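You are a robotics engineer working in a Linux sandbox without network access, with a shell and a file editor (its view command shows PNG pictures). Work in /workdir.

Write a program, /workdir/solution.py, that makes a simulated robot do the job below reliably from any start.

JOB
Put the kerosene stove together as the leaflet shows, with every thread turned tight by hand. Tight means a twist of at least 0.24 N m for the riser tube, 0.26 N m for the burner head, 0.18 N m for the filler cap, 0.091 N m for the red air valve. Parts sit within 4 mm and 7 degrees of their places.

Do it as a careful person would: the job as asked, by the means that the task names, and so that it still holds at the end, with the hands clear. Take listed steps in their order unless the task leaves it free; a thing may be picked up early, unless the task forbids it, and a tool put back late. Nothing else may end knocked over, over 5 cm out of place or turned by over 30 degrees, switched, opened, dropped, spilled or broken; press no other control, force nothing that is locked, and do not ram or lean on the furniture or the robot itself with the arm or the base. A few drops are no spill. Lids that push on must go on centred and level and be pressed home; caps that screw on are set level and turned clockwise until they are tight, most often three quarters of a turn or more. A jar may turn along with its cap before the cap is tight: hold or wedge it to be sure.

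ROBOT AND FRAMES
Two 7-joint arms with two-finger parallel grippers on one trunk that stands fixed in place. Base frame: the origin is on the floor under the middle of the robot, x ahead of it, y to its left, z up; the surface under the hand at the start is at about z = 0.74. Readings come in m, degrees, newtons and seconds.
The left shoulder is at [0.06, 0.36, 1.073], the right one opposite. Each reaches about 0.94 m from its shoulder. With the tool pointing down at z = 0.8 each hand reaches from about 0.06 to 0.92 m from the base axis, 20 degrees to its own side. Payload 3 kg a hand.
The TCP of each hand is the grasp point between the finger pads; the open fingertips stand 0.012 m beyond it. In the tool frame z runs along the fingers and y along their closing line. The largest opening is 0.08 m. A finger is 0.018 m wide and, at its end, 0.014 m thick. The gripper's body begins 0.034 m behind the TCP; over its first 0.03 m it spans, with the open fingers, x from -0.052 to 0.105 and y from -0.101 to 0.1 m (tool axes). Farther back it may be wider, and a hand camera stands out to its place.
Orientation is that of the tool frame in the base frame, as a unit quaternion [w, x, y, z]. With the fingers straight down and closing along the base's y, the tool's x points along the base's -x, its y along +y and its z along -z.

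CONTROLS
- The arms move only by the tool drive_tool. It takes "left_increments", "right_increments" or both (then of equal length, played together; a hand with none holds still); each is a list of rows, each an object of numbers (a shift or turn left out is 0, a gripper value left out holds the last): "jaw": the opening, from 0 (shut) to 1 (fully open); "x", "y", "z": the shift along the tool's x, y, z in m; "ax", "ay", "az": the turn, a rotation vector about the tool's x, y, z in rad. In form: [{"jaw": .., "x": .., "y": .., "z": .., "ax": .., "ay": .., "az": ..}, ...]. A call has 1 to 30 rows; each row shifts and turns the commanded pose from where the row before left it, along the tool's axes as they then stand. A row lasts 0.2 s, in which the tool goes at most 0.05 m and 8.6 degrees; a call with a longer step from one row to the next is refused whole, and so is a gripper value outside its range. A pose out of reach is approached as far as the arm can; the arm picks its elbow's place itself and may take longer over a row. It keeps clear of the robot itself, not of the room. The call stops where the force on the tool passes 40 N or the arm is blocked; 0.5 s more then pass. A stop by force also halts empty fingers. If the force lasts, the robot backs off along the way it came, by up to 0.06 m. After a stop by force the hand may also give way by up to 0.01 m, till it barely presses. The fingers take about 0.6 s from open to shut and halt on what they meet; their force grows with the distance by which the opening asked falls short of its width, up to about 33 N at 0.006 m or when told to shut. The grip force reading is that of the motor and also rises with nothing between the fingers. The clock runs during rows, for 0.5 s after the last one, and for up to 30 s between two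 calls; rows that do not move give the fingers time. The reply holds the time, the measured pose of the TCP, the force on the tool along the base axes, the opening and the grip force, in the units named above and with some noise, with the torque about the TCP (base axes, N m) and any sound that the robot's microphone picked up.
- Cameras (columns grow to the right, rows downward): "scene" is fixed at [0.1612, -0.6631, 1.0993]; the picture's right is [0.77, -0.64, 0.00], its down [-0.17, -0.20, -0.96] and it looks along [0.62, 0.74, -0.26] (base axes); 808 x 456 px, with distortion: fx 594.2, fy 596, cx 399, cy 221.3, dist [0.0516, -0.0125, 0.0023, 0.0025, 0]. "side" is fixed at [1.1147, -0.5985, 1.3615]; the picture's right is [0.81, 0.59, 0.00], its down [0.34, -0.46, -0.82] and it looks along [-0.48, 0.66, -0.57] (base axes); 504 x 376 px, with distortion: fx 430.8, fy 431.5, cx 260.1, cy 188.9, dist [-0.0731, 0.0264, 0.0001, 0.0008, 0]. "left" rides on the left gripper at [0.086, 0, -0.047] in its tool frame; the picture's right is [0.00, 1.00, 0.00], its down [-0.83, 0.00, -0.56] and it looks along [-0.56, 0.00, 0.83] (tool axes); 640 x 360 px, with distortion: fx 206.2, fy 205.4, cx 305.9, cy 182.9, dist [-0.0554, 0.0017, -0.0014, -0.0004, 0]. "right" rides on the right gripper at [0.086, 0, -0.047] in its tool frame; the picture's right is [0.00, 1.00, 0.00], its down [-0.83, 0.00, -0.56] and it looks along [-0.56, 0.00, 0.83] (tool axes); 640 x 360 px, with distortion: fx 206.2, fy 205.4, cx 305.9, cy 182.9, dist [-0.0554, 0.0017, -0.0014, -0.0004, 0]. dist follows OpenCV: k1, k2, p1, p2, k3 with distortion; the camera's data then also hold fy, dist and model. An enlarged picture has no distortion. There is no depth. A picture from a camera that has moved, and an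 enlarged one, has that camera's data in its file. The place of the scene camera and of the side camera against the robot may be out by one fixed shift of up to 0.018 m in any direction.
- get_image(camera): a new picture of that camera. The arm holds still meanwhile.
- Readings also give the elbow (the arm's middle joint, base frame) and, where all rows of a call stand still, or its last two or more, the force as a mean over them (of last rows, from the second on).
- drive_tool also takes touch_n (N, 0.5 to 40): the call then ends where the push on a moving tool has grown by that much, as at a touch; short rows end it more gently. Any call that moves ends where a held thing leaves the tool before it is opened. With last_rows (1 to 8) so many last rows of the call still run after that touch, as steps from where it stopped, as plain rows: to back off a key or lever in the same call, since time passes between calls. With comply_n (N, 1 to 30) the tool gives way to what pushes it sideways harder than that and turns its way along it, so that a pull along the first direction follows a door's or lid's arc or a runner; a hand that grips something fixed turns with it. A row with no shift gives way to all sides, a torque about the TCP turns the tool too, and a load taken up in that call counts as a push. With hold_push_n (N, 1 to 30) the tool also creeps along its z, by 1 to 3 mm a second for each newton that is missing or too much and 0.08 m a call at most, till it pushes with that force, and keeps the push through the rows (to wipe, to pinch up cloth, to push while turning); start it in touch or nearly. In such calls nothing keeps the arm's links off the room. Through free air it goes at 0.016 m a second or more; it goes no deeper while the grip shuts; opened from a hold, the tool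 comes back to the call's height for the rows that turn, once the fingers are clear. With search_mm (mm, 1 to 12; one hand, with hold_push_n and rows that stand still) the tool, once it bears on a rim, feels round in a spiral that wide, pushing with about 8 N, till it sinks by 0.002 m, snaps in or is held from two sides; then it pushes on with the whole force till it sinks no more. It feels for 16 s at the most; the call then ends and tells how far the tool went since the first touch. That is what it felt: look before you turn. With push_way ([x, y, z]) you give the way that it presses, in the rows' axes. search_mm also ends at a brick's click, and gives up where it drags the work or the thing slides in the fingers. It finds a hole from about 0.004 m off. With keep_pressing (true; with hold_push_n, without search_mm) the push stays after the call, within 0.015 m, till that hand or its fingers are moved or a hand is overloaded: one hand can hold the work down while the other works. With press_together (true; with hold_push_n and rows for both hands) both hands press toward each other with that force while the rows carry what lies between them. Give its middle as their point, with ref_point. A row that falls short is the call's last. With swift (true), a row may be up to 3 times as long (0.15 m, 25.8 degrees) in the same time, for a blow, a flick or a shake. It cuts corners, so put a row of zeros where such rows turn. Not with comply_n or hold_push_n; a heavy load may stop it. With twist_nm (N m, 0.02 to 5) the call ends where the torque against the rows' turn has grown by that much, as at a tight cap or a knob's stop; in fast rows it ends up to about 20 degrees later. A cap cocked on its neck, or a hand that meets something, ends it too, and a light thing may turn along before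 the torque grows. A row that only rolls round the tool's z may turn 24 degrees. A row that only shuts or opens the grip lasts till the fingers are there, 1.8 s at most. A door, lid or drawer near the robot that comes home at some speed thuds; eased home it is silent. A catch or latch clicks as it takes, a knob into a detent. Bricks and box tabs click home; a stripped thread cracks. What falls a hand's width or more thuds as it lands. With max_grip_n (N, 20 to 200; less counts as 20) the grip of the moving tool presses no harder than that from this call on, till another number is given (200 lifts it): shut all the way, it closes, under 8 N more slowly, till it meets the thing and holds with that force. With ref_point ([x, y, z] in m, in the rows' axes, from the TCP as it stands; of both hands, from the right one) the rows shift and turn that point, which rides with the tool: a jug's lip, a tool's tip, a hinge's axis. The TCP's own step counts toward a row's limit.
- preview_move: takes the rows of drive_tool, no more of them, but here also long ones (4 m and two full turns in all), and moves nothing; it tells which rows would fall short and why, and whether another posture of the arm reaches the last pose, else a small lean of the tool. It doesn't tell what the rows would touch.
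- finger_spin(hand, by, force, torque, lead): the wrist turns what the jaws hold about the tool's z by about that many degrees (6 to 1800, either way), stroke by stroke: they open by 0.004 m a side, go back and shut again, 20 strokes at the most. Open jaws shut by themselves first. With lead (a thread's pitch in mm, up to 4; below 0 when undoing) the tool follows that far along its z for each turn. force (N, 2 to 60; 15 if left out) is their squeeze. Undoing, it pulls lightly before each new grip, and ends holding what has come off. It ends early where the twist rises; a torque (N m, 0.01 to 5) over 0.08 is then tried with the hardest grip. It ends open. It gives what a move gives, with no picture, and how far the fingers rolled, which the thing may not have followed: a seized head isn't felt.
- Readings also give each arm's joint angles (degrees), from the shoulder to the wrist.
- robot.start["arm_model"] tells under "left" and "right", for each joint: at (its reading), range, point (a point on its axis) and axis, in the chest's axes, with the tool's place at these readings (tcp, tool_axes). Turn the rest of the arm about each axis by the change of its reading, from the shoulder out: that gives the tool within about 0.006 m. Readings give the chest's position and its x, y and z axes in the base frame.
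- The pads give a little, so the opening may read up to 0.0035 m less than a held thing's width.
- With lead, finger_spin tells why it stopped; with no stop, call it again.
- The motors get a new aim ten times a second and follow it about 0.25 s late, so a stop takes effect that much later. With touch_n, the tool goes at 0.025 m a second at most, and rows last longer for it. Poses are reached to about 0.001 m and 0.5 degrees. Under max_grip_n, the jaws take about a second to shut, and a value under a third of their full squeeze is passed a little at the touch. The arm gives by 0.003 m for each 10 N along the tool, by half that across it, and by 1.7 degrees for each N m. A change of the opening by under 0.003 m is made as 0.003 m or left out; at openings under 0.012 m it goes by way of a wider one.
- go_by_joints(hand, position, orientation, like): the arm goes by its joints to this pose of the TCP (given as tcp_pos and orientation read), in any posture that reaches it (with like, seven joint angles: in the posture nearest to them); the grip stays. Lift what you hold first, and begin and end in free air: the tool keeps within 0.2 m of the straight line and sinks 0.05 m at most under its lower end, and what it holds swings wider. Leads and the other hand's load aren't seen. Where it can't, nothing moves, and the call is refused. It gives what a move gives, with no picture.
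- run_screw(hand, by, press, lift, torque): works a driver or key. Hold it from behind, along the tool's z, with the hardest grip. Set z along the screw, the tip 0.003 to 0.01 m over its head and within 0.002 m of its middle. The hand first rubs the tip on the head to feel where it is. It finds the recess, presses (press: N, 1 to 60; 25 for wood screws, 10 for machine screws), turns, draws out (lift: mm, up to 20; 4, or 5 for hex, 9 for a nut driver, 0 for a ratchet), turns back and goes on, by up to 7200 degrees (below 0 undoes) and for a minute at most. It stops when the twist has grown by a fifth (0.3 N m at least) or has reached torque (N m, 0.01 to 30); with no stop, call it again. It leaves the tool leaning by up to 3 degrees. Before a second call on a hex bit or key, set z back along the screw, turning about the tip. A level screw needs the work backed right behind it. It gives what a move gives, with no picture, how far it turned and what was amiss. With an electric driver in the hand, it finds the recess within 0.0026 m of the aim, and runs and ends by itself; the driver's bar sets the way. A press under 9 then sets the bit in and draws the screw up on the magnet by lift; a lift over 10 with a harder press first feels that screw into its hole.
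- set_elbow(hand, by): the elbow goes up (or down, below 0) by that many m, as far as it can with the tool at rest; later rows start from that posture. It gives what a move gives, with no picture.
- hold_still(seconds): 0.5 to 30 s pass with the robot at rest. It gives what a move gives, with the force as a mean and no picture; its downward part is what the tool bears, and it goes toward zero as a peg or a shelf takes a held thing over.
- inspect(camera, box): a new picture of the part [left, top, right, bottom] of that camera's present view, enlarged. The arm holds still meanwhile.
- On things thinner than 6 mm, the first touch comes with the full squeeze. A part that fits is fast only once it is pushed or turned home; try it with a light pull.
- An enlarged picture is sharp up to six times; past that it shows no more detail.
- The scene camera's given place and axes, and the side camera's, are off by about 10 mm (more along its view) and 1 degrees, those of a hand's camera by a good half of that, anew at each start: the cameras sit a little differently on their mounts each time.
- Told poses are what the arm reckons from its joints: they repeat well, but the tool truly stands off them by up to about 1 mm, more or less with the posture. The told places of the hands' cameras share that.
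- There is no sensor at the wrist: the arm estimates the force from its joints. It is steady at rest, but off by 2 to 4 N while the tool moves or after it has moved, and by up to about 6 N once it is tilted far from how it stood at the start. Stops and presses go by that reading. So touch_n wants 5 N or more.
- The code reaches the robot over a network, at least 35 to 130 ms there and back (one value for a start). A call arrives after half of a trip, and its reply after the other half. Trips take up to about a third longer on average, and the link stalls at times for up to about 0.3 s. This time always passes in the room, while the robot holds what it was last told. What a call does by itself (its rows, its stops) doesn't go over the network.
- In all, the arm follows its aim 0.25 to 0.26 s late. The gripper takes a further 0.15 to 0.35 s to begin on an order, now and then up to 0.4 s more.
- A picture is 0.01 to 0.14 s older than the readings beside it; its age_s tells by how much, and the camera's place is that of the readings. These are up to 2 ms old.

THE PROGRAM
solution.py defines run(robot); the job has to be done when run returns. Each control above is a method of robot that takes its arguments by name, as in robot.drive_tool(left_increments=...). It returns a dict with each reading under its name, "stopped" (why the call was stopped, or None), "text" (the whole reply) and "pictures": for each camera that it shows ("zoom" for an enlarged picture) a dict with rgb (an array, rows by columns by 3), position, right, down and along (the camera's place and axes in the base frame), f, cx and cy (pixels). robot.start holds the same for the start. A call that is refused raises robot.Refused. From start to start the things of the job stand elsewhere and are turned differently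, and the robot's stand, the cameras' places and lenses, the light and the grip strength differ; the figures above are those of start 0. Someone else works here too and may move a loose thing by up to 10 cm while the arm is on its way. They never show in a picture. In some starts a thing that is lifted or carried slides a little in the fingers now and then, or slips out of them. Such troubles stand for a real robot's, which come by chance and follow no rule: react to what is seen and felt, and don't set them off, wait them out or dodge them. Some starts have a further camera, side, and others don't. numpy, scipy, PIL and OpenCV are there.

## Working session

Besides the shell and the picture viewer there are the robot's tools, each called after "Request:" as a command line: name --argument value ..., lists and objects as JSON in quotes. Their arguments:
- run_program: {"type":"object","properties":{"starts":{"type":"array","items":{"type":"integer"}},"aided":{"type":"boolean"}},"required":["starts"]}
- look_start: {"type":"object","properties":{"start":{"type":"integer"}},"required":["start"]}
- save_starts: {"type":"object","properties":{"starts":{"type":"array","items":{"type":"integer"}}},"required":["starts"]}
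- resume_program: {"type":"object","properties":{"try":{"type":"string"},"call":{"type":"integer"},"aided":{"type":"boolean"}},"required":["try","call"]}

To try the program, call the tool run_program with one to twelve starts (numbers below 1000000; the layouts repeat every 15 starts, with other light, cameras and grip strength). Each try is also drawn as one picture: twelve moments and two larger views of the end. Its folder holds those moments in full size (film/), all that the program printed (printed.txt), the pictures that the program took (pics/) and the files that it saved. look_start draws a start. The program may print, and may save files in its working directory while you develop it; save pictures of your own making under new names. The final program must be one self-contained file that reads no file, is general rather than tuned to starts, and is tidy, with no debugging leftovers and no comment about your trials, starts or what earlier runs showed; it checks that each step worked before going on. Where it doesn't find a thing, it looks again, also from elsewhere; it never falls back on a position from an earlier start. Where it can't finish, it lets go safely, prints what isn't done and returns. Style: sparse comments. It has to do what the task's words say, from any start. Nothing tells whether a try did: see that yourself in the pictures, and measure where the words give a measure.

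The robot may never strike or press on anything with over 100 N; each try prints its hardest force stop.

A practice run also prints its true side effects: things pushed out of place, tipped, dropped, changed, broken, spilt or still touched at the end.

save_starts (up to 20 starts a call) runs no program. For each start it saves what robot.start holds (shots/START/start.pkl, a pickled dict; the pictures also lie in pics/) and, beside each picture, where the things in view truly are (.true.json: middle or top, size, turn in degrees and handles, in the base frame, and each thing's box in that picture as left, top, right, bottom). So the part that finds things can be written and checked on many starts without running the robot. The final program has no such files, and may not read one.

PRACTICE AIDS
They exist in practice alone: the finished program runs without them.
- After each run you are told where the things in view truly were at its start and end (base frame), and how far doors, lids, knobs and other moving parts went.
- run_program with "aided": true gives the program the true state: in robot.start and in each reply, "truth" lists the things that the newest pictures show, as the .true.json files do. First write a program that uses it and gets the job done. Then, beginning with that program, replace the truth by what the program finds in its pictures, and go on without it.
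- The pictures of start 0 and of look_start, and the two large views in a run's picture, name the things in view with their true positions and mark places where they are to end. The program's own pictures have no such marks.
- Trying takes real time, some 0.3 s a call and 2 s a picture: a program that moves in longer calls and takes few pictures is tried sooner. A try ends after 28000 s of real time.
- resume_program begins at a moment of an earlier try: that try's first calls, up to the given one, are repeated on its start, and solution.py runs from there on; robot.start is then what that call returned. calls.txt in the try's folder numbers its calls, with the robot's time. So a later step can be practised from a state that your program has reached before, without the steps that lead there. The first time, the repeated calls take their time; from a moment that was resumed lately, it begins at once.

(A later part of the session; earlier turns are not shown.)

```bash
cd /workdir; cat src/j_order.py src/k_job.py
```

```text
# ---------------------------------------------------------------- making room

# seat: the part's pose on its host; depth: how far it goes on or in; travel: how much of that a thread takes
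Step = collections.namedtuple('Step', 'part host seat depth travel torque', defaults=[0.0, 0.0])


def leaflet_steps(w):
    return [
        Step(w.strainer, w.tank, NECK @ lift(-14 * MM), 14 * MM),
        Step(w.filler_cap, w.tank, NECK @ lift(-11 * MM), 20 * MM, 3 * MM, 0.18),
        Step(w.valve, w.filler_cap, lift(24 * MM), 8 * MM, 3 * MM, 0.091),
        Step(w.plunger, w.tank, PUMP @ lift(-32 * MM), 32 * MM),
        Step(w.riser, w.tank, BOSS @ lift(3 * MM), 8 * MM, 2 * MM, 0.24),
        Step(w.cup, w.riser, lift(26.2 * MM), 15 * MM),
        Step(w.burner, w.riser, lift(29.1 * MM), 12 * MM, 3 * MM, 0.26),
        Step(w.inner_cap, w.burner, lift(50 * MM), 10 * MM),
        Step(w.outer_cap, w.burner, lift(44 * MM), 21 * MM),
        Step(w.guard, w.burner, lift(33 * MM), 38 * MM),
        *(Step(leg, w.tank, socket @ lift(-28 * MM), 28 * MM) for leg, socket in zip(w.legs, SOCKETS)),
        Step(w.ring, w.tank, lift(200.6 * MM), 9 * MM),
    ]


def levelled(T):
    return pose([*T[:2, 3], TABLE]) @ spin(heading(T[:3, 0]))


class Workshop(Cell):
    """Brings parts within reach, and moves aside what is in the hand's way."""

    def __init__(self, robot):
        super().__init__(robot)
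        self.steps = {step.part: step for step in leaflet_steps(self.world)}
        self.block_home = None

    def seat(self, step):
        host = step.host
        return (host.T if host.fitted or host is self.world.tank else self.seat(self.steps[host])) @ step.seat

    def seat_site(self, step, relief):
        seat = self.seat(step) @ lift(step.travel)
        return Site([seat @ spin(a) for a in TURNS[::8 if step.part is self.world.ring else 1]], relief, seat[:3, 2])

    def foreseen(self, part, *skip):
        """The relief as it will be when the part's turn comes."""
        earlier = list(itertools.takewhile(lambda t: t is not part, self.steps))
        stove = [apply(self.seat(self.steps[t]), t.model.cloud) for t in earlier]
        return Relief(np.concatenate([self.world.cloud(part, *earlier, *skip), *stove]))

    def pick(self, part, relief, goal=None):
        return cheapest(transfers(self.arms.values(), part, Site(spun(part, part.T), relief), goal))

    def spots(self, thing, room, count=12):
        """Free places on the table, the handiest first."""
        world, radius = self.world, thing.model.radius
        cloud = np.r_[world.cloud(thing), room[room[:, 2] < TABLE + 2 * radius + 0.03], self.block_way()]
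        points = grid([0.2, 0.6, 0], 0.015) + [0.72, 0, TABLE]
        gap, tall_gap = (cKDTree(c[:, :2]).query(points[:, :2])[0] for c in (cloud, cloud[cloud[:, 2] > TABLE + 0.05]))
        inset = world.inset(points) - radius
        far = np.sort([np.maximum(norm(points[:, :2] - a.chain.shoulder[:2]) - 0.73, 0) for a in self.arms.values()], 0)
        cost = (3 * np.maximum(0.05 + radius - gap, 0) + 1.5 * np.maximum(0.14 - tall_gap, 0) + 3 * np.maximum(0.05 - inset, 0)
                + 3 * far[0] + 0.25 * np.minimum(far[1], 0.15) + 0.15 * norm(points - thing.middle))
        cost[(gap < radius + 0.012) | (inset < 0.015)] = np.inf
        for _ in range(count):
            if np.isfinite(cost.min()):
                yield points[cost.argmin()]
                cost[norm(points - points[cost.argmin()]) < 0.06] = np.inf

    def relay(self, part, room=np.zeros((0, 3))):
        """Puts the part elsewhere on the table, as well placed for its step as can be."""
        arms, now, later = self.arms.values(), Relief(self.world.cloud(part)), self.foreseen(part)
        source, seat = Site(spun(part, part.T), now), self.seat_site(self.steps[part], later)
        options = []
        for spot, rest in itertools.product(self.spots(part, room), part.rests):
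            tipping = part.model.tipping if rest[2, 2] > 0.99 else 45 * DEG
            if rest[2, 2] < min(part.T[2, 2], 0) - 0.3 or tipping < 5 * DEG:
                continue
            onward = np.array([t.cost for t in transfers(arms, part, Site(resting(part, rest, spot), later), seat)])
            alike = len(onward) if rest[2, 2] > 0.99 and not part.model.folds else 2
            onward = np.minimum(onward.reshape(-1, alike).min(1).repeat(alike), 12 - 2 * rest[2, 2])
            tilts = [t for t in np.array([0, 10, -10, 20, -20]) * DEG
                     if not t or abs(t) < tipping / 2 and abs(rest[2, 2] - part.T[2, 2]) > 0.2]
            goal = Site([T for t in tilts for T in resting(part, rest, spot, t)], now,
                        costs=np.concatenate([onward + 3 * abs(t) for t in tilts]))
            options.append(cheapest(transfers(arms, part, source, goal)))
            if sum(bool(o) and o.cost < 9 for o in options) >= 3:
                break
        transfer = cheapest(options)
        if not transfer:
            raise Mishap(f'there is no place to put the {part.name}')
        self.take(part, transfer)
        self.move(shifted(self.arm.T, EZ * 0.03), 0.01)
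        self.set_down(transfer.goal, transfer.place)

    def put_away(self):
        """Lays what the hand holds on the table."""
        part, grasp = self.held, self.grasp._replace(G=inv(self.grip))
        relief, spots = Relief(self.world.cloud(part)), list(self.spots(part, np.zeros((0, 3)), 6))
        for tilt in np.array([0, 10, -10, 20, -20, 35, -35]) * DEG:
            rests = [r for r in part.rests if r[2, 2] < 0.99 or part.model.tipping > max(2 * abs(tilt), 5 * DEG)]
            poses = [T for spot in spots for rest in rests for T in resting(part, rest, spot, tilt)]
            if poses:
                costs, q = Site(poses, relief, costs=np.array([1 - T[2, 2] for T in poses])).rate(self.arm, [grasp])
                if np.isfinite(costs.min()):
                    return self.set_down(poses[costs.argmin()], q[0, costs.argmin()])
        raise Mishap(f'there is no place to put the {part.name}')

    def make_way(self, part, room=np.zeros((0, 3)), depth=0):
        """Moves aside whatever keeps the hands from the part, and keeps it out of `room` too."""
        world = self.world
        if self.pick(part, Relief(world.cloud(part))):
            return
        small = sorted((t for t in world.known(part) if t in self.steps and not t.base), key=lambda t: -norm(t.middle - part.middle))
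        big = [world.block] + [world.tank] * (not world.riser.fitted)
        blockers = [t for t in big + small if t not in (part, part.base) and norm(t.middle - part.middle) < 0.45]
        pick = lambda ignored: self.pick(part, Relief(world.cloud(part, *world.group(*ignored))))
        transfer = depth < 2 and pick(blockers)
        if not transfer:
            raise Mishap(f'the {part.name} cannot be reached')
        for thing in list(blockers):
            harder = pick([t for t in blockers if t is not thing])
            if harder:
                transfer = harder
                blockers.remove(thing)
        dbg('make way', part.name, [t.name for t in blockers])  #D
        room = np.r_[room, room_for(transfer)]
        for thing in reversed(blockers):
            if thing in big:
                self.shift(thing, room, part)
            else:
                self.make_way(thing, room, depth + 1)
                self.relay(thing, room)

    def unfit(self, poses):
        """How far each of the tank's poses is from one in which it stands firm with its threads and sockets in reach."""
        points = np.array([T[:3, 3] for T in (BOSS, NECK, PUMP @ lift(0.03), *SOCKETS)])
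        points = points @ poses[:, :3, :3].transpose(0, 2, 1) + poses[:, None, :3, 3]
        far = np.min([norm(points[..., :2] - a.chain.shoulder[:2]) for a in self.arms.values()], 0)
        beyond = far - [0.775, 0.775, 0.81, 0.85, 0.85, 0.85]
        return np.maximum(beyond.max(1), (0.012 - self.world.inset(points[:, 3:])).max(1))

    def block_way(self):
        """Points on the table that the block passes on its way home."""
        if self.block_home is None or self.world.block.T is None:
            return np.zeros((0, 3))
        foot = BLOCK.cloud[BLOCK.cloud[:, 2] < MM]
        return underside(np.concatenate([apply(T, foot) for T in between(self.world.block.T, self.block_home, 8)]))

    def shift(self, thing, room=np.zeros((0, 3)), spare=None, home=None):
        """Drags the tank or the block out of `room`, or home. Parts in its way are moved first, except the one to spare."""
        world, group, start = self.world, self.world.group(thing), levelled(thing.T)
        around, reach, turns = (start, 0.3, (0, -15, 15, -35, 35)) if home is None else (home, 0.016, (0, -8, 8))
        goals = np.concatenate([shifted([around @ spin(a * DEG)] * len(shifts), shifts)
                                for shifts in [grid([0.7 * reach, reach, 0], min(reach, 0.015))] for a in turns])
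        costs = norm((goals - around)[:, :3, 3]) + 0.06 * norm((goals - around)[:, :3, 0])
        if thing is world.tank:
            costs += 0.6 * np.abs(goals[:, 1, 3]) + np.where(self.unfit(goals) < -0.01, 0, np.inf)
            room = np.r_[room, self.block_way()]
        else:
            costs += 4 * np.maximum(0.02 - np.min([world.inset(goals @ [x, 0, 0, 1]) for x in (-0.1, 0.1)], 0), 0)
        shape = Relief(np.concatenate([apply(start @ inv(thing.T) @ t.T, t.model.cloud) for t in group]))

        def hits(poses, points, berth):
            points = np.maximum(points, [-np.inf, -np.inf, TABLE + BERTHS[berth] + MM])
            return shape.gaps(start @ inv(poses), points, [berth])[0] < 0 if len(points) else np.zeros(len(poses), bool)

        loose = [t for t in world.known(spare) if t in self.steps and not t.base]
        fixed, feet = underside(world.cloud(*group, *loose)), [underside(apply(t.T, t.model.cloud)) for t in loose]
        usable = np.flatnonzero(np.isfinite(costs))
        usable = usable[~hits(goals[usable], np.r_[room, fixed], 4 if home is None else 2)]
        options = []
        for k in usable[costs[usable].argsort()][:900:1 + len(usable) // 900]:
            way = between(start, goals[k], int(norm(apply(goals[k] - start, thing.model.corners)).max() / 0.01) + 1)
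            if not hits(way[1:], fixed, 2).any():
                met = [t for t, foot in zip(loose, feet) if hits(way[1:], foot, 2).any() or hits(way[-1:], foot, 4).any()]
                options.append((costs[k] + 0.2 * len(met), k, way, met))
        for _, k, way, met in sorted(options, key=lambda o: o[:2])[:120:3]:
            relief = Relief(world.cloud(*group, *met))
            source = Site([thing.T], Relief(world.cloud(thing, *met)))
            transfer = cheapest(transfers(self.arms.values(), thing, source, Site(way[-1:], relief)))
            if transfer and relief.hand_gap(way @ transfer.grasp.G, transfer.grasp.width + 2 * MM).min() > -MM:
                break
        else:
            raise Mishap(f'the {thing.name} cannot be moved aside')
        dbg('shift', thing.name, start[:2, 3] / MM, way[-1][:2, 3] / MM, round(heading((inv(start) @ way[-1])[:3, 0]) / DEG), [t.name for t in met])  #D
        swept = underside(np.concatenate([apply(T, thing.model.cloud) for T in way]))
        for part in met:
            self.make_way(part, np.r_[room, swept], 1)
            self.relay(part, np.r_[room, swept])
        if thing is world.block and self.block_home is None:
            self.block_home = start
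        self.drag(thing, transfer)

    def prepare(self):
        """While the tank is still bare: stands it within reach, and fetches the parts that the stove would shut in."""
        world = self.world
        for _ in range(10):
            self.survey(world.things[1:])
            loose = [t for t in self.steps if not t.fitted]
            shut_in = next((t for t in loose if not self.pick(t, self.foreseen(t, world.block, *loose))), None)
            if self.unfit(world.tank.T[None])[0] > 0 or not world.tank.T[2, 2] > np.cos(2.5 * DEG):
                self.shift(world.tank)
            elif shut_in and self.pick(shut_in, Relief(world.cloud(shut_in))):
                self.relay(shut_in)
            elif shut_in:
                self.make_way(shut_in)
            else:
                return


# ---------------------------------------------------------------- the job

class Job(Workshop):
    def __init__(self, robot):
        super().__init__(robot)
        self.tight = set()

    def done(self, step):
        return step.part.fitted and (not step.torque or step.part in self.tight)

    def fetch(self, step):
        """Takes the part so that it can go straight to its seat."""
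        part, world = step.part, self.world
        for _ in range(6):
            self.survey([part, world.tank])
            relief = Relief(world.cloud(part))
            transfer = self.pick(part, relief, self.seat_site(step, relief))
            if transfer:
                self.take(part, transfer)
                self.move(shifted(self.arm.T, EZ * 0.04), 0.01)
                return transfer
            if self.pick(part, relief):
                self.relay(part)
            else:
                self.make_way(part)
        raise Mishap(f'the {part.name} cannot be brought to its seat')

    def find_seat(self, step):
        """Measures the tank and the step's host from close by."""
        world, part, tank = self.world, step.part, self.world.tank
        points = apply(self.seat(step), [EZ * step.depth, EZ * 0])
        views = [self.picture(points, max(norm(part.model.corners[:, :2]).max(), 0.016) + 4 * MM), self.glance()]
        if tank.T is None or norm(apply(self.seat(step), EZ * 0) - points[1]) > 5 * MM:
            raise Mishap('the tank has moved')
        T, edges = locate(views, TANK, [tank.T], [4 * MM, 4 * MM, 0], [4 * MM, 4 * MM, 1 * MM, 0.004, 0.004, 0.03], world.solids(tank))
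        dbg('tank', round(edges, 2), (T - tank.T)[:3, 3] / MM, rotvec(T[:3, :3] @ tank.T[:3, :3].T) / DEG, T[:3, 3] / MM, view=(views[0], [(TANK, T)], world.solids(tank)))  #D
        if edges < 0.22:
            world.forget(tank)
            raise Mishap('the tank has moved')
        tank.T = T
        if step.host is not tank:
            T, edges = refine(views[:1], step.host.model, step.host.T, [0.6 * MM] * 3 + [0.01] * 3, world.solids(step.host))
            dbg('host', step.host.name, round(edges, 2), (T - step.host.T)[:3, 3] / MM, rotvec(T[:3, :3] @ step.host.T[:3, :3].T) / DEG, view=(views[0], [(step.host.model, T)], world.solids(step.host)))  #D
            step.host.T = T

    def aim(self, step):
        """The tool's pose with the held part on its seat."""
        part = step.part
        self.measure_grip()
        self.find_seat(step)
        seat = self.seat(step) @ lift(step.travel)
        R = rot(swing(part.T[:3, 2], seat[:3, 2])) @ part.T[:3, :3]
        if part is self.world.ring:
            R = R @ rot(EZ * wrap(heading(R.T @ seat[:3, 0]), 2 * np.pi / 3))
        return pose(seat[:3, 3], R) @ inv(self.grip)

    def insert(self, step, goal):
        """Puts the held part on its seat, or on the start of its thread. False if it doesn't go there."""
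        arm, axis, foot = self.arm, (goal @ self.grip)[:3, 2], self.grip[:3, 3]
        off = lambda: apply(arm.T - goal, foot)
        above = shifted(goal, axis * (step.depth - step.travel + 3 * MM))
        self.move(above, 0.01, about=foot)
        arm.settle(above, 0.25 * MM, foot)
        dbg('above', apply(arm.T - above, foot) / MM, arm.read('ft_force'))  #D
        stopped = arm.move(shifted(goal, -axis * 6 * MM), 2 * MM, touch_n=7)
        arm.drive(pause(3))
        dbg('inserted', round(off() @ axis / MM, 1), off() / MM, arm.read('ft_force'), stopped and stopped[:60])  #D
        if off() @ axis > (step.depth - step.travel) / 2:
            arm.drive(pause(2), hold_push_n=10, search_mm=3, push_way=(-axis @ arm.T[:3, :3]).tolist())
            dbg('searched', round(off() @ axis / MM, 1), off() / MM, arm.read('ft_force'), arm.readings['text'].split('clock')[0])  #D
        self.check(None)
        return off() @ axis < (step.depth - step.travel) / 2

    def inspect_fit(self, step, T):
        """Measures the part near its seat. Returns how far it stands over it, or None if it isn't there."""
        part, seat = step.part, self.seat(step)
        part.T = pose(apply(seat, EZ * step.travel / 2), rot(swing(T[:3, 2], seat[:3, 2])) @ T[:3, :3])
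        view, others = self.portrait(part, 8 * MM), self.world.solids(part)
        guesses = [part.T @ spin(a) for a in (TURNS[:12] if part is self.world.valve else [0])]
        T, edges = locate([view], part.model, guesses, [0, 0, 9 * MM], [0.5 * MM, 0.5 * MM, 5 * MM, 0.02, 0.02, 0.1], others, seat[:3, :3])
        dbg('fitted', part.name, round(edges, 2), round(colour_fit(view, part.model, T, others)[1], 2), (inv(seat) @ T)[:3, 3] / MM, round(angle_between(seat[:3, 2], T[:3, 2]) / DEG, 1), 'in tank', (inv(self.world.tank.T) @ T)[:3, 3] / MM, view=(view, [(part.model, T)], others))  #D
        part.T = T
        return (inv(seat) @ T)[2, 3] if edges > 0.2 else None

    def place(self, step):
        part = step.part
        transfer = self.fetch(step)
        self.reach(transfer.goal @ lift(step.depth + 0.03) @ inv(self.grip), transfer.place)
        for _ in range(3):
            goal = self.aim(step)
            axis = (goal @ self.grip)[:3, 2]
            if self.insert(step, goal):
                break
            self.move(shifted(goal, axis * (step.depth + 0.03)), 0.01)
        else:
            raise Mishap(f'the {part.name} does not go onto its seat')
        self.let_go(transfer.grasp.width, axis)
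        part.attach(self.world.tank)
        if self.inspect_fit(step, part.T) is None:
            self.world.forget(part)
            raise Mishap(f'the {part.name} is not on its seat')

    def plan_strokes(self, step):
        """The arm, grasp, posture and first pose for turning a part, and the angle of a stroke."""
        part, valve = step.part, step.part is self.world.valve
        site = Site([part.T @ spin(a) for a in TURNS], Relief(self.world.cloud(part)))
        some = [g for g in grasps(part.model, part.grips) if g.kind == (0, 0, 0)][:4]
        for count in (12,) if valve else (12, 9, 6, 4, 2):
            options = []
            for arm in self.arms.values():
                for grasp, cost, q in zip(some, *site.rate(arm, some)):
                    jumps = np.where(np.abs(q - np.roll(q, 1, 0)).max(1) > 40 * DEG, np.inf, 0)
                    worst = np.max([cost] + [np.roll(cost, k + 1) + np.roll(jumps, k) for k in range(count)], 0)
                    k = worst[::12].argmin() * 12 if valve else worst.argmin()
                    options.append(Transfer(worst[k] + grasp.cost + 0.3 * (arm is not self.arm), arm, grasp, site.poses[k], pick=q[k]))
            if cheapest(options):
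                return cheapest(options), count * 15 * DEG
        raise Mishap(f'there is no room to turn the {part.name}')

    def tighten(self, step):
        part = step.part
        plan, stroke = self.plan_strokes(step)
        arm, grasp = plan.arm, plan.grasp
        dbg('tighten', part.name, arm.side, round(plan.cost, 2), round(stroke / DEG), grasp.G[:3, 3] / MM)  #D
        self.use(arm)
        self.reach(shifted(plan.source @ grasp.G, EZ * 0.045), plan.pick)
        wide = ajar(0.028 if part is self.world.valve else grasp.width)
        arm.jaw(wide)
        if self.inspect_fit(step, plan.source) is None:
            self.world.forget(part)
            raise Mishap(f'the {part.name} is not on its thread')
        start = pose(part.T[:3, 3]) @ spin(heading(plan.source[:3, 0]) + wrap(heading(part.T[:3, 0]) - heading(plan.source[:3, 0]), np.pi))
        grip = start @ grasp.G @ pose(-EX * 0.9 * MM * 0)
        self.close_on(part, grasp, grip)
        total = 0
        for _ in range(10):
            a = arm.T
            rows = rows_to(a, turned(a, -EZ * (stroke - 0.01), start[:3, 3]), 0.01, 4 * DEG, apply(inv(a), start[:3, 3]))
            for k in range(0, len(rows), 8):
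                b = arm.T
                stopped = arm.drive(rows[k:k + 8], hold_push_n=5, twist_nm=max(step.torque * 1.3, 0.15))
                total += rotvec(b[:3, :3] @ arm.T[:3, :3].T)[2] / DEG
                dbg('turn', round(total), round((arm.T - grip)[2, 3] / MM, 1), arm.read('ft_force'), arm.read('wrist_torque'), round(arm.opening / MM, 1), stopped and stopped[:70])  #D
                if stopped:
                    break
            if stopped:
                break
            arm.jaw(wide)
            arm.move(turned(arm.T, EZ * stroke / 2, start[:3, 3]), turn=20 * DEG)
            arm.move(grip, turn=20 * DEG)
            arm.settle(grip, 0.5 * MM)
            arm.jaw(0)
        self.probe(step, start[:3, 3])  #D
        self.let_go(wide - 12 * MM)
        self.inspect_fit(step, part.T)
        self.tight.add(part)

    def persist(self, task, *arguments, tries=6):
        """Does the task, and begins it anew after a mishap. False if it never works."""
        for _ in range(tries):
            try:
                if self.held:
                    self.put_away()
                task(*arguments)
                return True
            except Mishap as mishap:
                print(f'Mishap: {mishap}.')
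                dbg('MISHAP', mishap)  #D
        return False

    def carry_out(self, step):
        if not step.part.fitted:
            self.place(step)
        if step.torque:
            self.tighten(step)

    def return_block(self):
        block = self.world.block
        self.survey([block])
        astray = inv(self.block_home) @ block.T
        if norm(astray[:2, 3]) > 0.03 or abs(heading(astray[:3, 0])) > 15 * DEG:
            self.shift(block, home=self.block_home)

    def work(self):
        for arm in self.arms.values():
            arm.calibrate()
        self.persist(self.survey, self.world.things, 4, tries=2)
        self.persist(self.prepare)
        for step in self.steps.values():
            if not self.persist(self.carry_out, step):
                break
        if self.block_home is not None and not self.persist(self.return_block, tries=3):
            print('The block is not back in its place.')
        self.persist(self.park, tries=3)


def run(robot):
    job = Job(robot)
    job.work()
    undone = [step.part.name for step in job.steps.values() if not job.done(step)]
    print('Not done: ' + ', '.join(undone) + '.' if undone else 'The stove is put together.')
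```

```bash
cd /workdir; cat src/i_cell.py src/f_arm.py
```

```text
# ---------------------------------------------------------------- looking, taking and carrying

LOOKOUTS = [  # hand, place of the tool, yaw and pitch in degrees
    ('left', (0.70, 0.40, 1.09), 0, -10), ('left', (0.68, 0.13, 1.09), 0, -10),
    ('right', (0.68, -0.13, 1.09), 0, -10), ('right', (0.70, -0.40, 1.09), 0, -10),
    ('right', (0.80, -0.28, 1.06), 90, -10), ('right', (0.74, -0.06, 1.07), 180, -20), ('right', (0.58, -0.25, 1.0), 0, -10),
    ('right', (0.72, -0.55, 1.04), 0, 0), ('right', (0.72, -0.05, 1.06), 60, 0),
    ('left', (0.80, 0.28, 1.06), -90, -10), ('left', (0.74, 0.06, 1.07), 180, -20), ('left', (0.58, 0.25, 1.0), 0, -10),
    ('left', (0.72, 0.58, 1.04), 0, 0), ('left', (0.72, 0.05, 1.06), -60, 0),
]


class Cell:
    """Both arms and the table. One arm works at a time, the other one waits beside the robot."""

    def __init__(self, robot):
        self.world = World()
        readings = dict(robot.start)
        self.arms = {side: Arm(robot, readings, side) for side in ('left', 'right')}
        self.out = set(self.arms.values())
        self.arm = self.arms['left']
        self.held = None  # the thing in the working hand
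        self.grasp, self.grip, self.width = None, EYE, 0.0  # the planned grasp, the thing's pose in the tool, the opening

    def use(self, arm):
        for other in self.out - {arm}:
            self.arm = other
            self.park()
        self.arm = arm
        self.out.add(arm)

    def park(self):
        goal = pose([0.36, 0.55 * np.sign(self.arm.chain.shoulder[1]), 1.08], aimed(0))
        self.travel(self.arm.chain.solve([goal])[0][0])
        self.out.discard(self.arm)

    def travel(self, q):
        arm = self.arm
        load = apply(self.grip, self.held.model.cloud) if self.held else np.zeros((1, 3))
        for stop in route(arm, q, Relief(self.world.cloud(self.held)), load):
            start = arm.q
            count = int(np.ceil(np.abs((stop - start) * [1, 1, 1, 1, 1, 1, 0.25]).max() / (40 * DEG) - 0.005))
            postures = np.linspace(start, stop, count + 1)[1:]
            for posture, T in zip(postures, arm.chain.forward(postures)[0]):
                self.check(arm.go(T, posture))

    def reach(self, goal, near):
        """Travels to the pose or, at the end of the arm's reach, nearly there; in a posture like `near`."""
        inward = unit((self.arm.chain.shoulder - goal[:3, 3]) * [1, 1, 0])
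        q, ok = self.arm.chain.follow(np.array([shifted(goal, inward * d * MM) for d in (0, 4, 8, 15)]), np.tile(near, (4, 1)))
        if not ok.any():
            raise Mishap('a pose is out of reach')
        self.travel(q[ok.argmax()])

    def check(self, stopped):
        if self.held and self.arm.opening < self.width - 4 * MM:
            lost, self.held = self.held, None
            self.world.forget(lost)
            raise Mishap(f'the {lost.name} slipped out of the fingers')
        if stopped:
            raise Mishap(f'the arm was stopped: {stopped}')

    def move(self, goal, length=0.03, **options):
        self.check(self.arm.move(goal, length, **options))

    def picture(self, points=None, margin=0.0):
        self.arm.rest()
        view = self.arm.picture(points, margin)
        self.check(None)
        if self.held:
            self.held.T = view.tool @ self.grip
        return view

    def portrait(self, thing, margin=6 * MM):
        return self.picture(apply(thing.T, thing.model.corners), margin)

    def glance(self):
        """Takes a whole picture, forgets what is no longer where it was and names what is new."""
        world, view = self.world, self.picture()
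        if world.leaflet.T is None or len(world.leaflet_views) < 4:
            world.find_leaflet(view)
        table = 1 - grown(view.likeness('table') < 0.3, 1)
        for thing in world.known(self.held, world.leaflet, *world.legs):
            if not thing.base and norm(thing.middle - view.eye) < 0.42:
                points = sample(view, thing.model, thing.T, 100)[0]
                seen = view.inside(view.project(points)) & ~hidden(points, view.eye, world.solids(thing) + view.blinds)
                bare = 0.75 if thing.model.radius < 0.05 else 0.25
                if seen.sum() > max(0.5 * len(seen), 10) and lookup(view, table, points[seen]).mean() > bare:
                    dbg('gone', thing.name, view=(view, [(thing.model, thing.T)], []))  #D
                    world.forget(thing)
        tried = []
        while world.missing() and len(tried) < 25:
            blob = next((b for b in world.blobs(view) if all(norm(b.mean(0) - p) > 6 * MM for p in tried)), None)
            if blob is None:
                break
            tried.append(blob.mean(0))
            thing = world.learn(self.picture(blob, 0.015 + 0.15 * norm(np.ptp(blob, axis=0))), blob)
            dbg('blob', blob.mean(0)[:2] / MM, len(blob), thing and (thing.name, round(thing.certainty, 2), thing.middle / MM, round(np.arccos(thing.T[2, 2]) / DEG)))  #D
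        return view

    def survey(self, wanted, at_least=0):
        """Looks at the table from one place after another until the wanted things are found."""
        lookouts = LOOKOUTS if at_least else sorted(LOOKOUTS, key=lambda lookout: lookout[0] != self.arm.side)
        for k, (side, place, yaw, pitch) in enumerate(lookouts):
            if k >= at_least and all(t.T is not None for t in wanted):
                return
            arm = self.arms[side]
            q, ok = arm.chain.solve([pose(place, aimed(yaw * DEG, pitch * DEG))])
            if ok[0] and (arm is self.arm or not self.held):
                self.use(arm)
                self.travel(q[0])
                if not self.held and arm.opening < 0.07:
                    arm.jaw(FULL_OPENING)
                self.glance()
        for thing in wanted:
            if thing.T is None:
                raise Mishap(f'the {thing.name} is not to be seen')

    def measure(self, thing, view):
        """Fits a thing that stands by itself to a close picture. False if it is not there."""
        others, model = self.world.solids(thing), thing.model
        tilt = 0.02 if thing in (self.world.tank, *self.world.legs) else 0.004 if thing.upright else 0.015
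        guesses = [turned(thing.T, EZ * a * DEG, thing.middle) for a in ((0, -3, 3) if model.folds or not thing.upright else (0,))]
        T, edges = locate([view], model, guesses, [7 * MM, 7 * MM, 0], [6 * MM, 6 * MM, 1 * MM, tilt, tilt, 0.1], others)
        colours = colour_fit(view, model, T, others)[1]
        dbg('measure', thing.name, round(edges, 2), round(colours, 2), (apply(T, model.centre) - thing.middle) / MM, T[:3, 3] / MM, view=(view, [(model, T)], others))  #D
        if edges < 0.22 or colours < 0.3:
            return False
        thing.T = T
        return True

    def look_again(self, thing):
        if not self.measure(thing, self.portrait(thing, 10 * MM)):
            self.world.forget(thing.base or thing)
            raise Mishap(f'the {thing.name} is not where it should be')

    def take(self, thing, transfer):
        """Looks at the thing from close by and grips it."""
        arm, grasp, world = transfer.arm, transfer.grasp, self.world
        dbg('take', thing.name, arm.side, round(transfer.cost, 2), 'pitch', round(grasp.pitch / DEG), grasp.G[:3, 3] / MM, 'lean', round(np.arccos(-(transfer.source @ grasp.G)[2, 2]) / DEG), round(np.arccos(-(transfer.goal @ grasp.G)[2, 2]) / DEG), 'goal', transfer.goal[:3, 3] / MM, round(np.arccos(transfer.goal[2, 2]) / DEG))  #D
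        self.use(arm)
        thing.T = transfer.source
        goal = thing.T @ grasp.G
        self.reach(shifted(goal, backing(goal) * STAND_OFF), transfer.pick)
        arm.jaw(ajar(grasp.width))
        before = {t: t.middle for t in world.known()}
        self.glance()
        if thing.T is None or any(t.T is not None and norm(t.middle - p) > 0.012 for t, p in before.items()):
            raise Mishap('something on the table has moved')
        self.look_again(thing)
        goal = thing.T @ grasp.G
        thing.failures[arm.side, grasp.kind] += 1
        self.close_on(thing, grasp, shifted(goal, EZ * max(-over_table(goal, arm.opening), 0)))
        thing.failures[arm.side, grasp.kind] -= 1
        thing.attach(None)
        self.held, self.grasp, self.width = thing, grasp, arm.opening
        self.grip = inv(arm.T) @ thing.T
        self.grip = shifted(self.grip, -EY * (self.grip @ grasp.G @ lift(PAD_MIDDLE))[1, 3])

    def close_on(self, thing, grasp, goal):
        arm, near = self.arm, shifted(goal, backing(goal) * 0.028)
        self.move(near, 0.02)
        arm.settle(near, 0.8 * MM)
        arm.move(goal, 4 * MM, touch_n=7)
        dbg('at grasp', (arm.T - goal)[:3, 3] / MM, arm.read('ft_force'))  #D
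        if norm((arm.T - goal)[:3, 3]) > 3 * MM:
            arm.move(shifted(goal, backing(goal) * STAND_OFF))
            raise Mishap(f'the fingers met something beside the {thing.name}')
        arm.settle(goal, 0.6 * MM)
        arm.jaw(0)
        dbg('gripped', round(arm.opening / MM, 1), round(grasp.width / MM, 1), arm.read('grip_force'), arm.read('ft_force'))  #D
        if not -4 * MM < arm.opening - grasp.width < 2.5 * MM:
            self.let_go(grasp.width)
            raise Mishap(f'the grip on the {thing.name} failed')

    def let_go(self, width, way=None):
        arm = self.arm
        if self.held:
            self.held.T, self.held = arm.T @ self.grip, None
        arm.jaw(min(width + 4 * MM, FULL_OPENING))
        arm.jaw(ajar(width))
        arm.move(shifted(arm.T, (backing(arm.T) if way is None else way) * STAND_OFF), 0.015)

    def measure_grip(self):
        """Fits the held thing to a picture: it may have slid in the fingers."""
        thing, model = self.held, self.held.model
        thing.T = self.arm.T @ self.grip
        views = [self.portrait(thing, 8 * MM)]
        if model is LEG:
            views.append(self.picture(apply(thing.T, [0 * EZ, 0.02 * EZ]), 0.015))
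        others, tool = self.world.solids(thing), views[0].tool
        slack, pads = [2 * MM, 0.5 * MM, 2 * MM, 0.01, 0.03, 0.01], apply(tool, EZ * PAD_MIDDLE)
        T, edges = locate(views, model, [thing.T], [2 * MM, 0, 2 * MM], slack, others, tool[:3, :3])
        swung = [turned(thing.T, tool[:3, 1] * a, pads) for a in np.arange(-8, 9) * min(4 * DEG, 2.5 * MM / model.radius)]
        far, far_edges = locate(views, model, swung, [9 * MM, 0, 9 * MM], slack, others, tool[:3, :3])
        near_edges = edges  #D
        if far_edges > edges + 0.06:
            T, edges = far, far_edges
        grip = inv(tool) @ T
        dbg('in hand', thing.name, round(near_edges, 2), round(far_edges, 2), (grip - self.grip)[:3, 3] / MM, rotvec(grip[:3, :3] @ self.grip[:3, :3].T) / DEG, view=(views[0], [(model, T)], others))  #D
        if edges < 0.2:
            raise Mishap(f'the {thing.name} is not to be made out in the hand')
        thing.T, self.grip = T, grip

    def set_down(self, goal, near):
        """Carries the held thing to a pose on the table and leaves it there."""
        arm, thing = self.arm, self.held
        self.reach(shifted(goal @ inv(self.grip), EZ * 0.03), near)
        with contextlib.suppress(Mishap):
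            self.measure_grip()
        self.check(None)
        goal = goal @ inv(self.grip)
        lowest = min(apply(goal @ self.grip, thing.model.cloud)[:, 2].min() - TABLE, over_table(goal, ajar(self.width)))
        self.move(shifted(goal, EZ * (5 * MM - lowest)), 0.01)
        arm.move(shifted(goal, EZ * (-1.5 * MM - lowest)), 1.5 * MM, touch_n=5)
        dbg('set down', round((arm.T - goal)[2, 3] / MM + lowest / MM, 1), arm.read('ft_force'))  #D
        self.let_go(self.grasp.width)
        rest = min(thing.rests, key=lambda T: abs(np.arccos(T[2, 2]) - np.arccos(thing.T[2, 2])))
        up = unit(thing.T[2, :3] * [1, 1, 0] if abs(rest[2, 2]) < 0.99 else EX) * norm(rest[2, :2]) + EZ * rest[2, 2]
        T = turned(thing.T, swing(thing.T[:3, :3] @ up, EZ), thing.T[:3, 3])
        thing.T = pose([*T[:2, 3], TABLE + rest[2, 3]], T[:3, :3])
        self.look_again(thing)

    def drag(self, thing, transfer):
        """Moves the tank or the block just over the table's top."""
        arm, clearance = transfer.arm, (3 if thing is self.world.tank else 1) * MM
        self.take(thing, transfer)
        sunk = TABLE - apply(thing.T, thing.model.cloud)[:, 2].min()
        try:
            for up in [shifted(arm.T, EZ * (clearance + sunk))] * 3:
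                self.move(up, 2 * MM, wait=2)
            dbg('lifted', sunk / MM, (arm.T - up)[2, 3] / MM, arm.read('ft_force'))  #D
            goal = transfer.goal @ inv(self.grip)
            self.move(shifted(goal, EZ * clearance), 5 * MM, turn=2 * DEG, touch_n=18)
            dbg('dragged', (arm.T - goal)[:3, 3] / MM, arm.read('ft_force'))  #D
        finally:
            if self.held:
                arm.move(shifted(arm.T, -EZ * (clearance + 3 * MM)), 1.5 * MM, touch_n=12)
                self.let_go(transfer.grasp.width)
        thing.T = levelled(thing.T)
        self.look_again(thing)


# ---------------------------------------------------------------- driving one arm

FULL_OPENING = 0.08


class Mishap(Exception):
    """A step did not go as planned and has to be thought out again."""


def rows_to(start, goal, length, turn=7 * DEG, about=np.zeros(3)):
    """Rows from start to goal. The point `about` (tool frame) goes straight."""
    w = rotvec(start[:3, :3].T @ goal[:3, :3])
    count = int(max((norm(apply(goal - start, about)) + norm(np.cross(w, about))) / length, norm(w) / turn)) + 1
    path = between(start, goal, count, about)
    return [dict(zip(('x', 'y', 'z', 'ax', 'ay', 'az'), map(float, [*(inv(p) @ q)[:3, 3], *w / count])))
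            for p, q in zip(path, path[1:])]


def pause(count):
    return [{'x': 0.0}] * count


class Arm:
    def __init__(self, robot, readings, side):
        self.robot, self.readings, self.side = robot, readings, side
        chest = pose(readings['chest position'], np.array(readings['chest axes']).T)
        self.chain = Chain(readings['arm_model'][side], chest)
        self.lens = readings['pictures'][side]
        self.mount, self.still = MOUNT, False
        self.table_tone = np.array([4.6, -0.29, -0.03])
        self.offset = np.zeros(3)  # from the told place of the tool to the one that its pictures give

    def call(self, control, **arguments):
        try:
            reply = getattr(self.robot, control)(**arguments)
        except self.robot.Refused as refusal:
            raise Mishap(f'{control} was refused: {refusal}') from None
        self.readings.update(reply)
        self.still = control in ('get_image', 'inspect')
        return reply

    def read(self, name):
        return np.array(self.readings[f'{self.side}_{name}'], float)

    @property
    def T(self):
        return pose(self.read('tcp_pos') + self.offset, Rotation.from_quat(np.roll(self.read('orientation'), -1)).as_matrix())

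    @property
    def q(self):
        return self.read('joint angles') * DEG

    @property
    def opening(self):
        return float(self.read('opening'))

    def drive(self, rows, **options):
        """Plays the rows; returns why they were stopped, if they were."""
        for k in range(0, len(rows), 30):
            stopped = self.call('drive_tool', **{f'{self.side}_increments': rows[k:k + 30]}, **options)['stopped']
            if stopped:
                return stopped
        return None

    def move(self, goal, length=0.03, turn=7 * DEG, about=np.zeros(3), wait=0, **options):
        return self.drive(rows_to(self.T, goal, length, turn, about) + pause(wait), **options)

    def rest(self):
        if not self.still:
            self.drive(pause(3))

    def settle(self, goal, tolerance=0.3 * MM, about=np.zeros(3)):
        """Corrects the pose until the point `about` is where it should be."""
        for _ in range(4):
            if norm(apply(self.T, about) - apply(goal, about)) < tolerance and norm(rotvec(self.T[:3, :3].T @ goal[:3, :3])) < DEG:
                break
            self.move(goal, 0.01, about=about, wait=2)

    def go(self, goal, q):
        quaternion = np.roll(Rotation.from_matrix(goal[:3, :3]).as_quat(), 1)
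        try:
            return self.call('go_by_joints', hand=self.side, position=(goal[:3, 3] - self.offset).tolist(),
                             orientation=quaternion.tolist(), like=(q / DEG).tolist())['stopped']
        except Mishap as refusal:
            dbg('REFUSED', refusal)  #D
            way = self.chain.forward(np.linspace(self.q, q, 5))[0]
            return self.drive([row for a, b in zip(way, way[1:]) for row in rows_to(a, b, 0.03)])

    def jaw(self, opening, **options):
        self.drive([{'jaw': float(np.clip(opening / FULL_OPENING, 0, 1))}], **options)

    def picture(self, points=None, margin=0.0):
        """The whole view, or the part of it round the points."""
        if points is None:
            return self.view(self.call('get_image', camera=self.side)['pictures'][self.side])
        whole = View(self.lens, self.mount)
        whole.T = self.T @ self.mount
        pixels = np.clip(whole.project(points), 0, whole.size)
        span = np.ptp(pixels, axis=0) + 2 * margin / whole.pixel_size(np.mean(points, 0))
        size = whole.size * np.clip((span / whole.size).max(), 1 / 6, 1)
        corner = np.clip((pixels.min(0) + pixels.max(0) - size) / 2, 0, whole.size - size)
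        box = [*map(float, corner), *map(float, corner + size)]
        return self.view(self.call('inspect', camera=self.side, box=box)['pictures']['zoom'])

    def view(self, picture):
        view = View(picture, self.mount)
        self.offset = view.tool[:3, 3] - self.read('tcp_pos')
        view.blinds = [(hand_in_view(round(self.opening, 4)), view.tool)]
        if 'dist' in picture and np.any(picture['dist']):
            teal = (view.tones[..., 1] < -0.16) & (np.abs(view.tones[..., 2] + 0.03) < 0.15)
            if teal.mean() > 0.08:
                self.table_tone = np.median(view.tones[teal], 0)
        view.table_tone = self.table_tone
        return view

    def calibrate(self):
        """Finds how the camera sits on the hand, from pictures of the fingers."""
        for opening, reach, sides in ((0.04, 12 * MM, [0]), (FULL_OPENING, 2 * MM, [-1, 1])):
            self.jaw(opening)
            self.drive(pause(2))
            model = fingers(opening)
            views = [self.picture(apply(self.T, model.cloud[model.cloud[:, 1] * s >= 0]), reach + 2 * MM) for s in sides]
            for view in views:
                view.T, view.blinds = self.mount, []
            F, quality = locate(views, model, [EYE], np.array([1, 1, 2]) * reach, [reach] * 3 + [1.2 * DEG] * 3,
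                                axes=MOUNT[:3, :3], tries=5)
            self.mount = inv(F) @ self.mount
        return quality > 0.33
```

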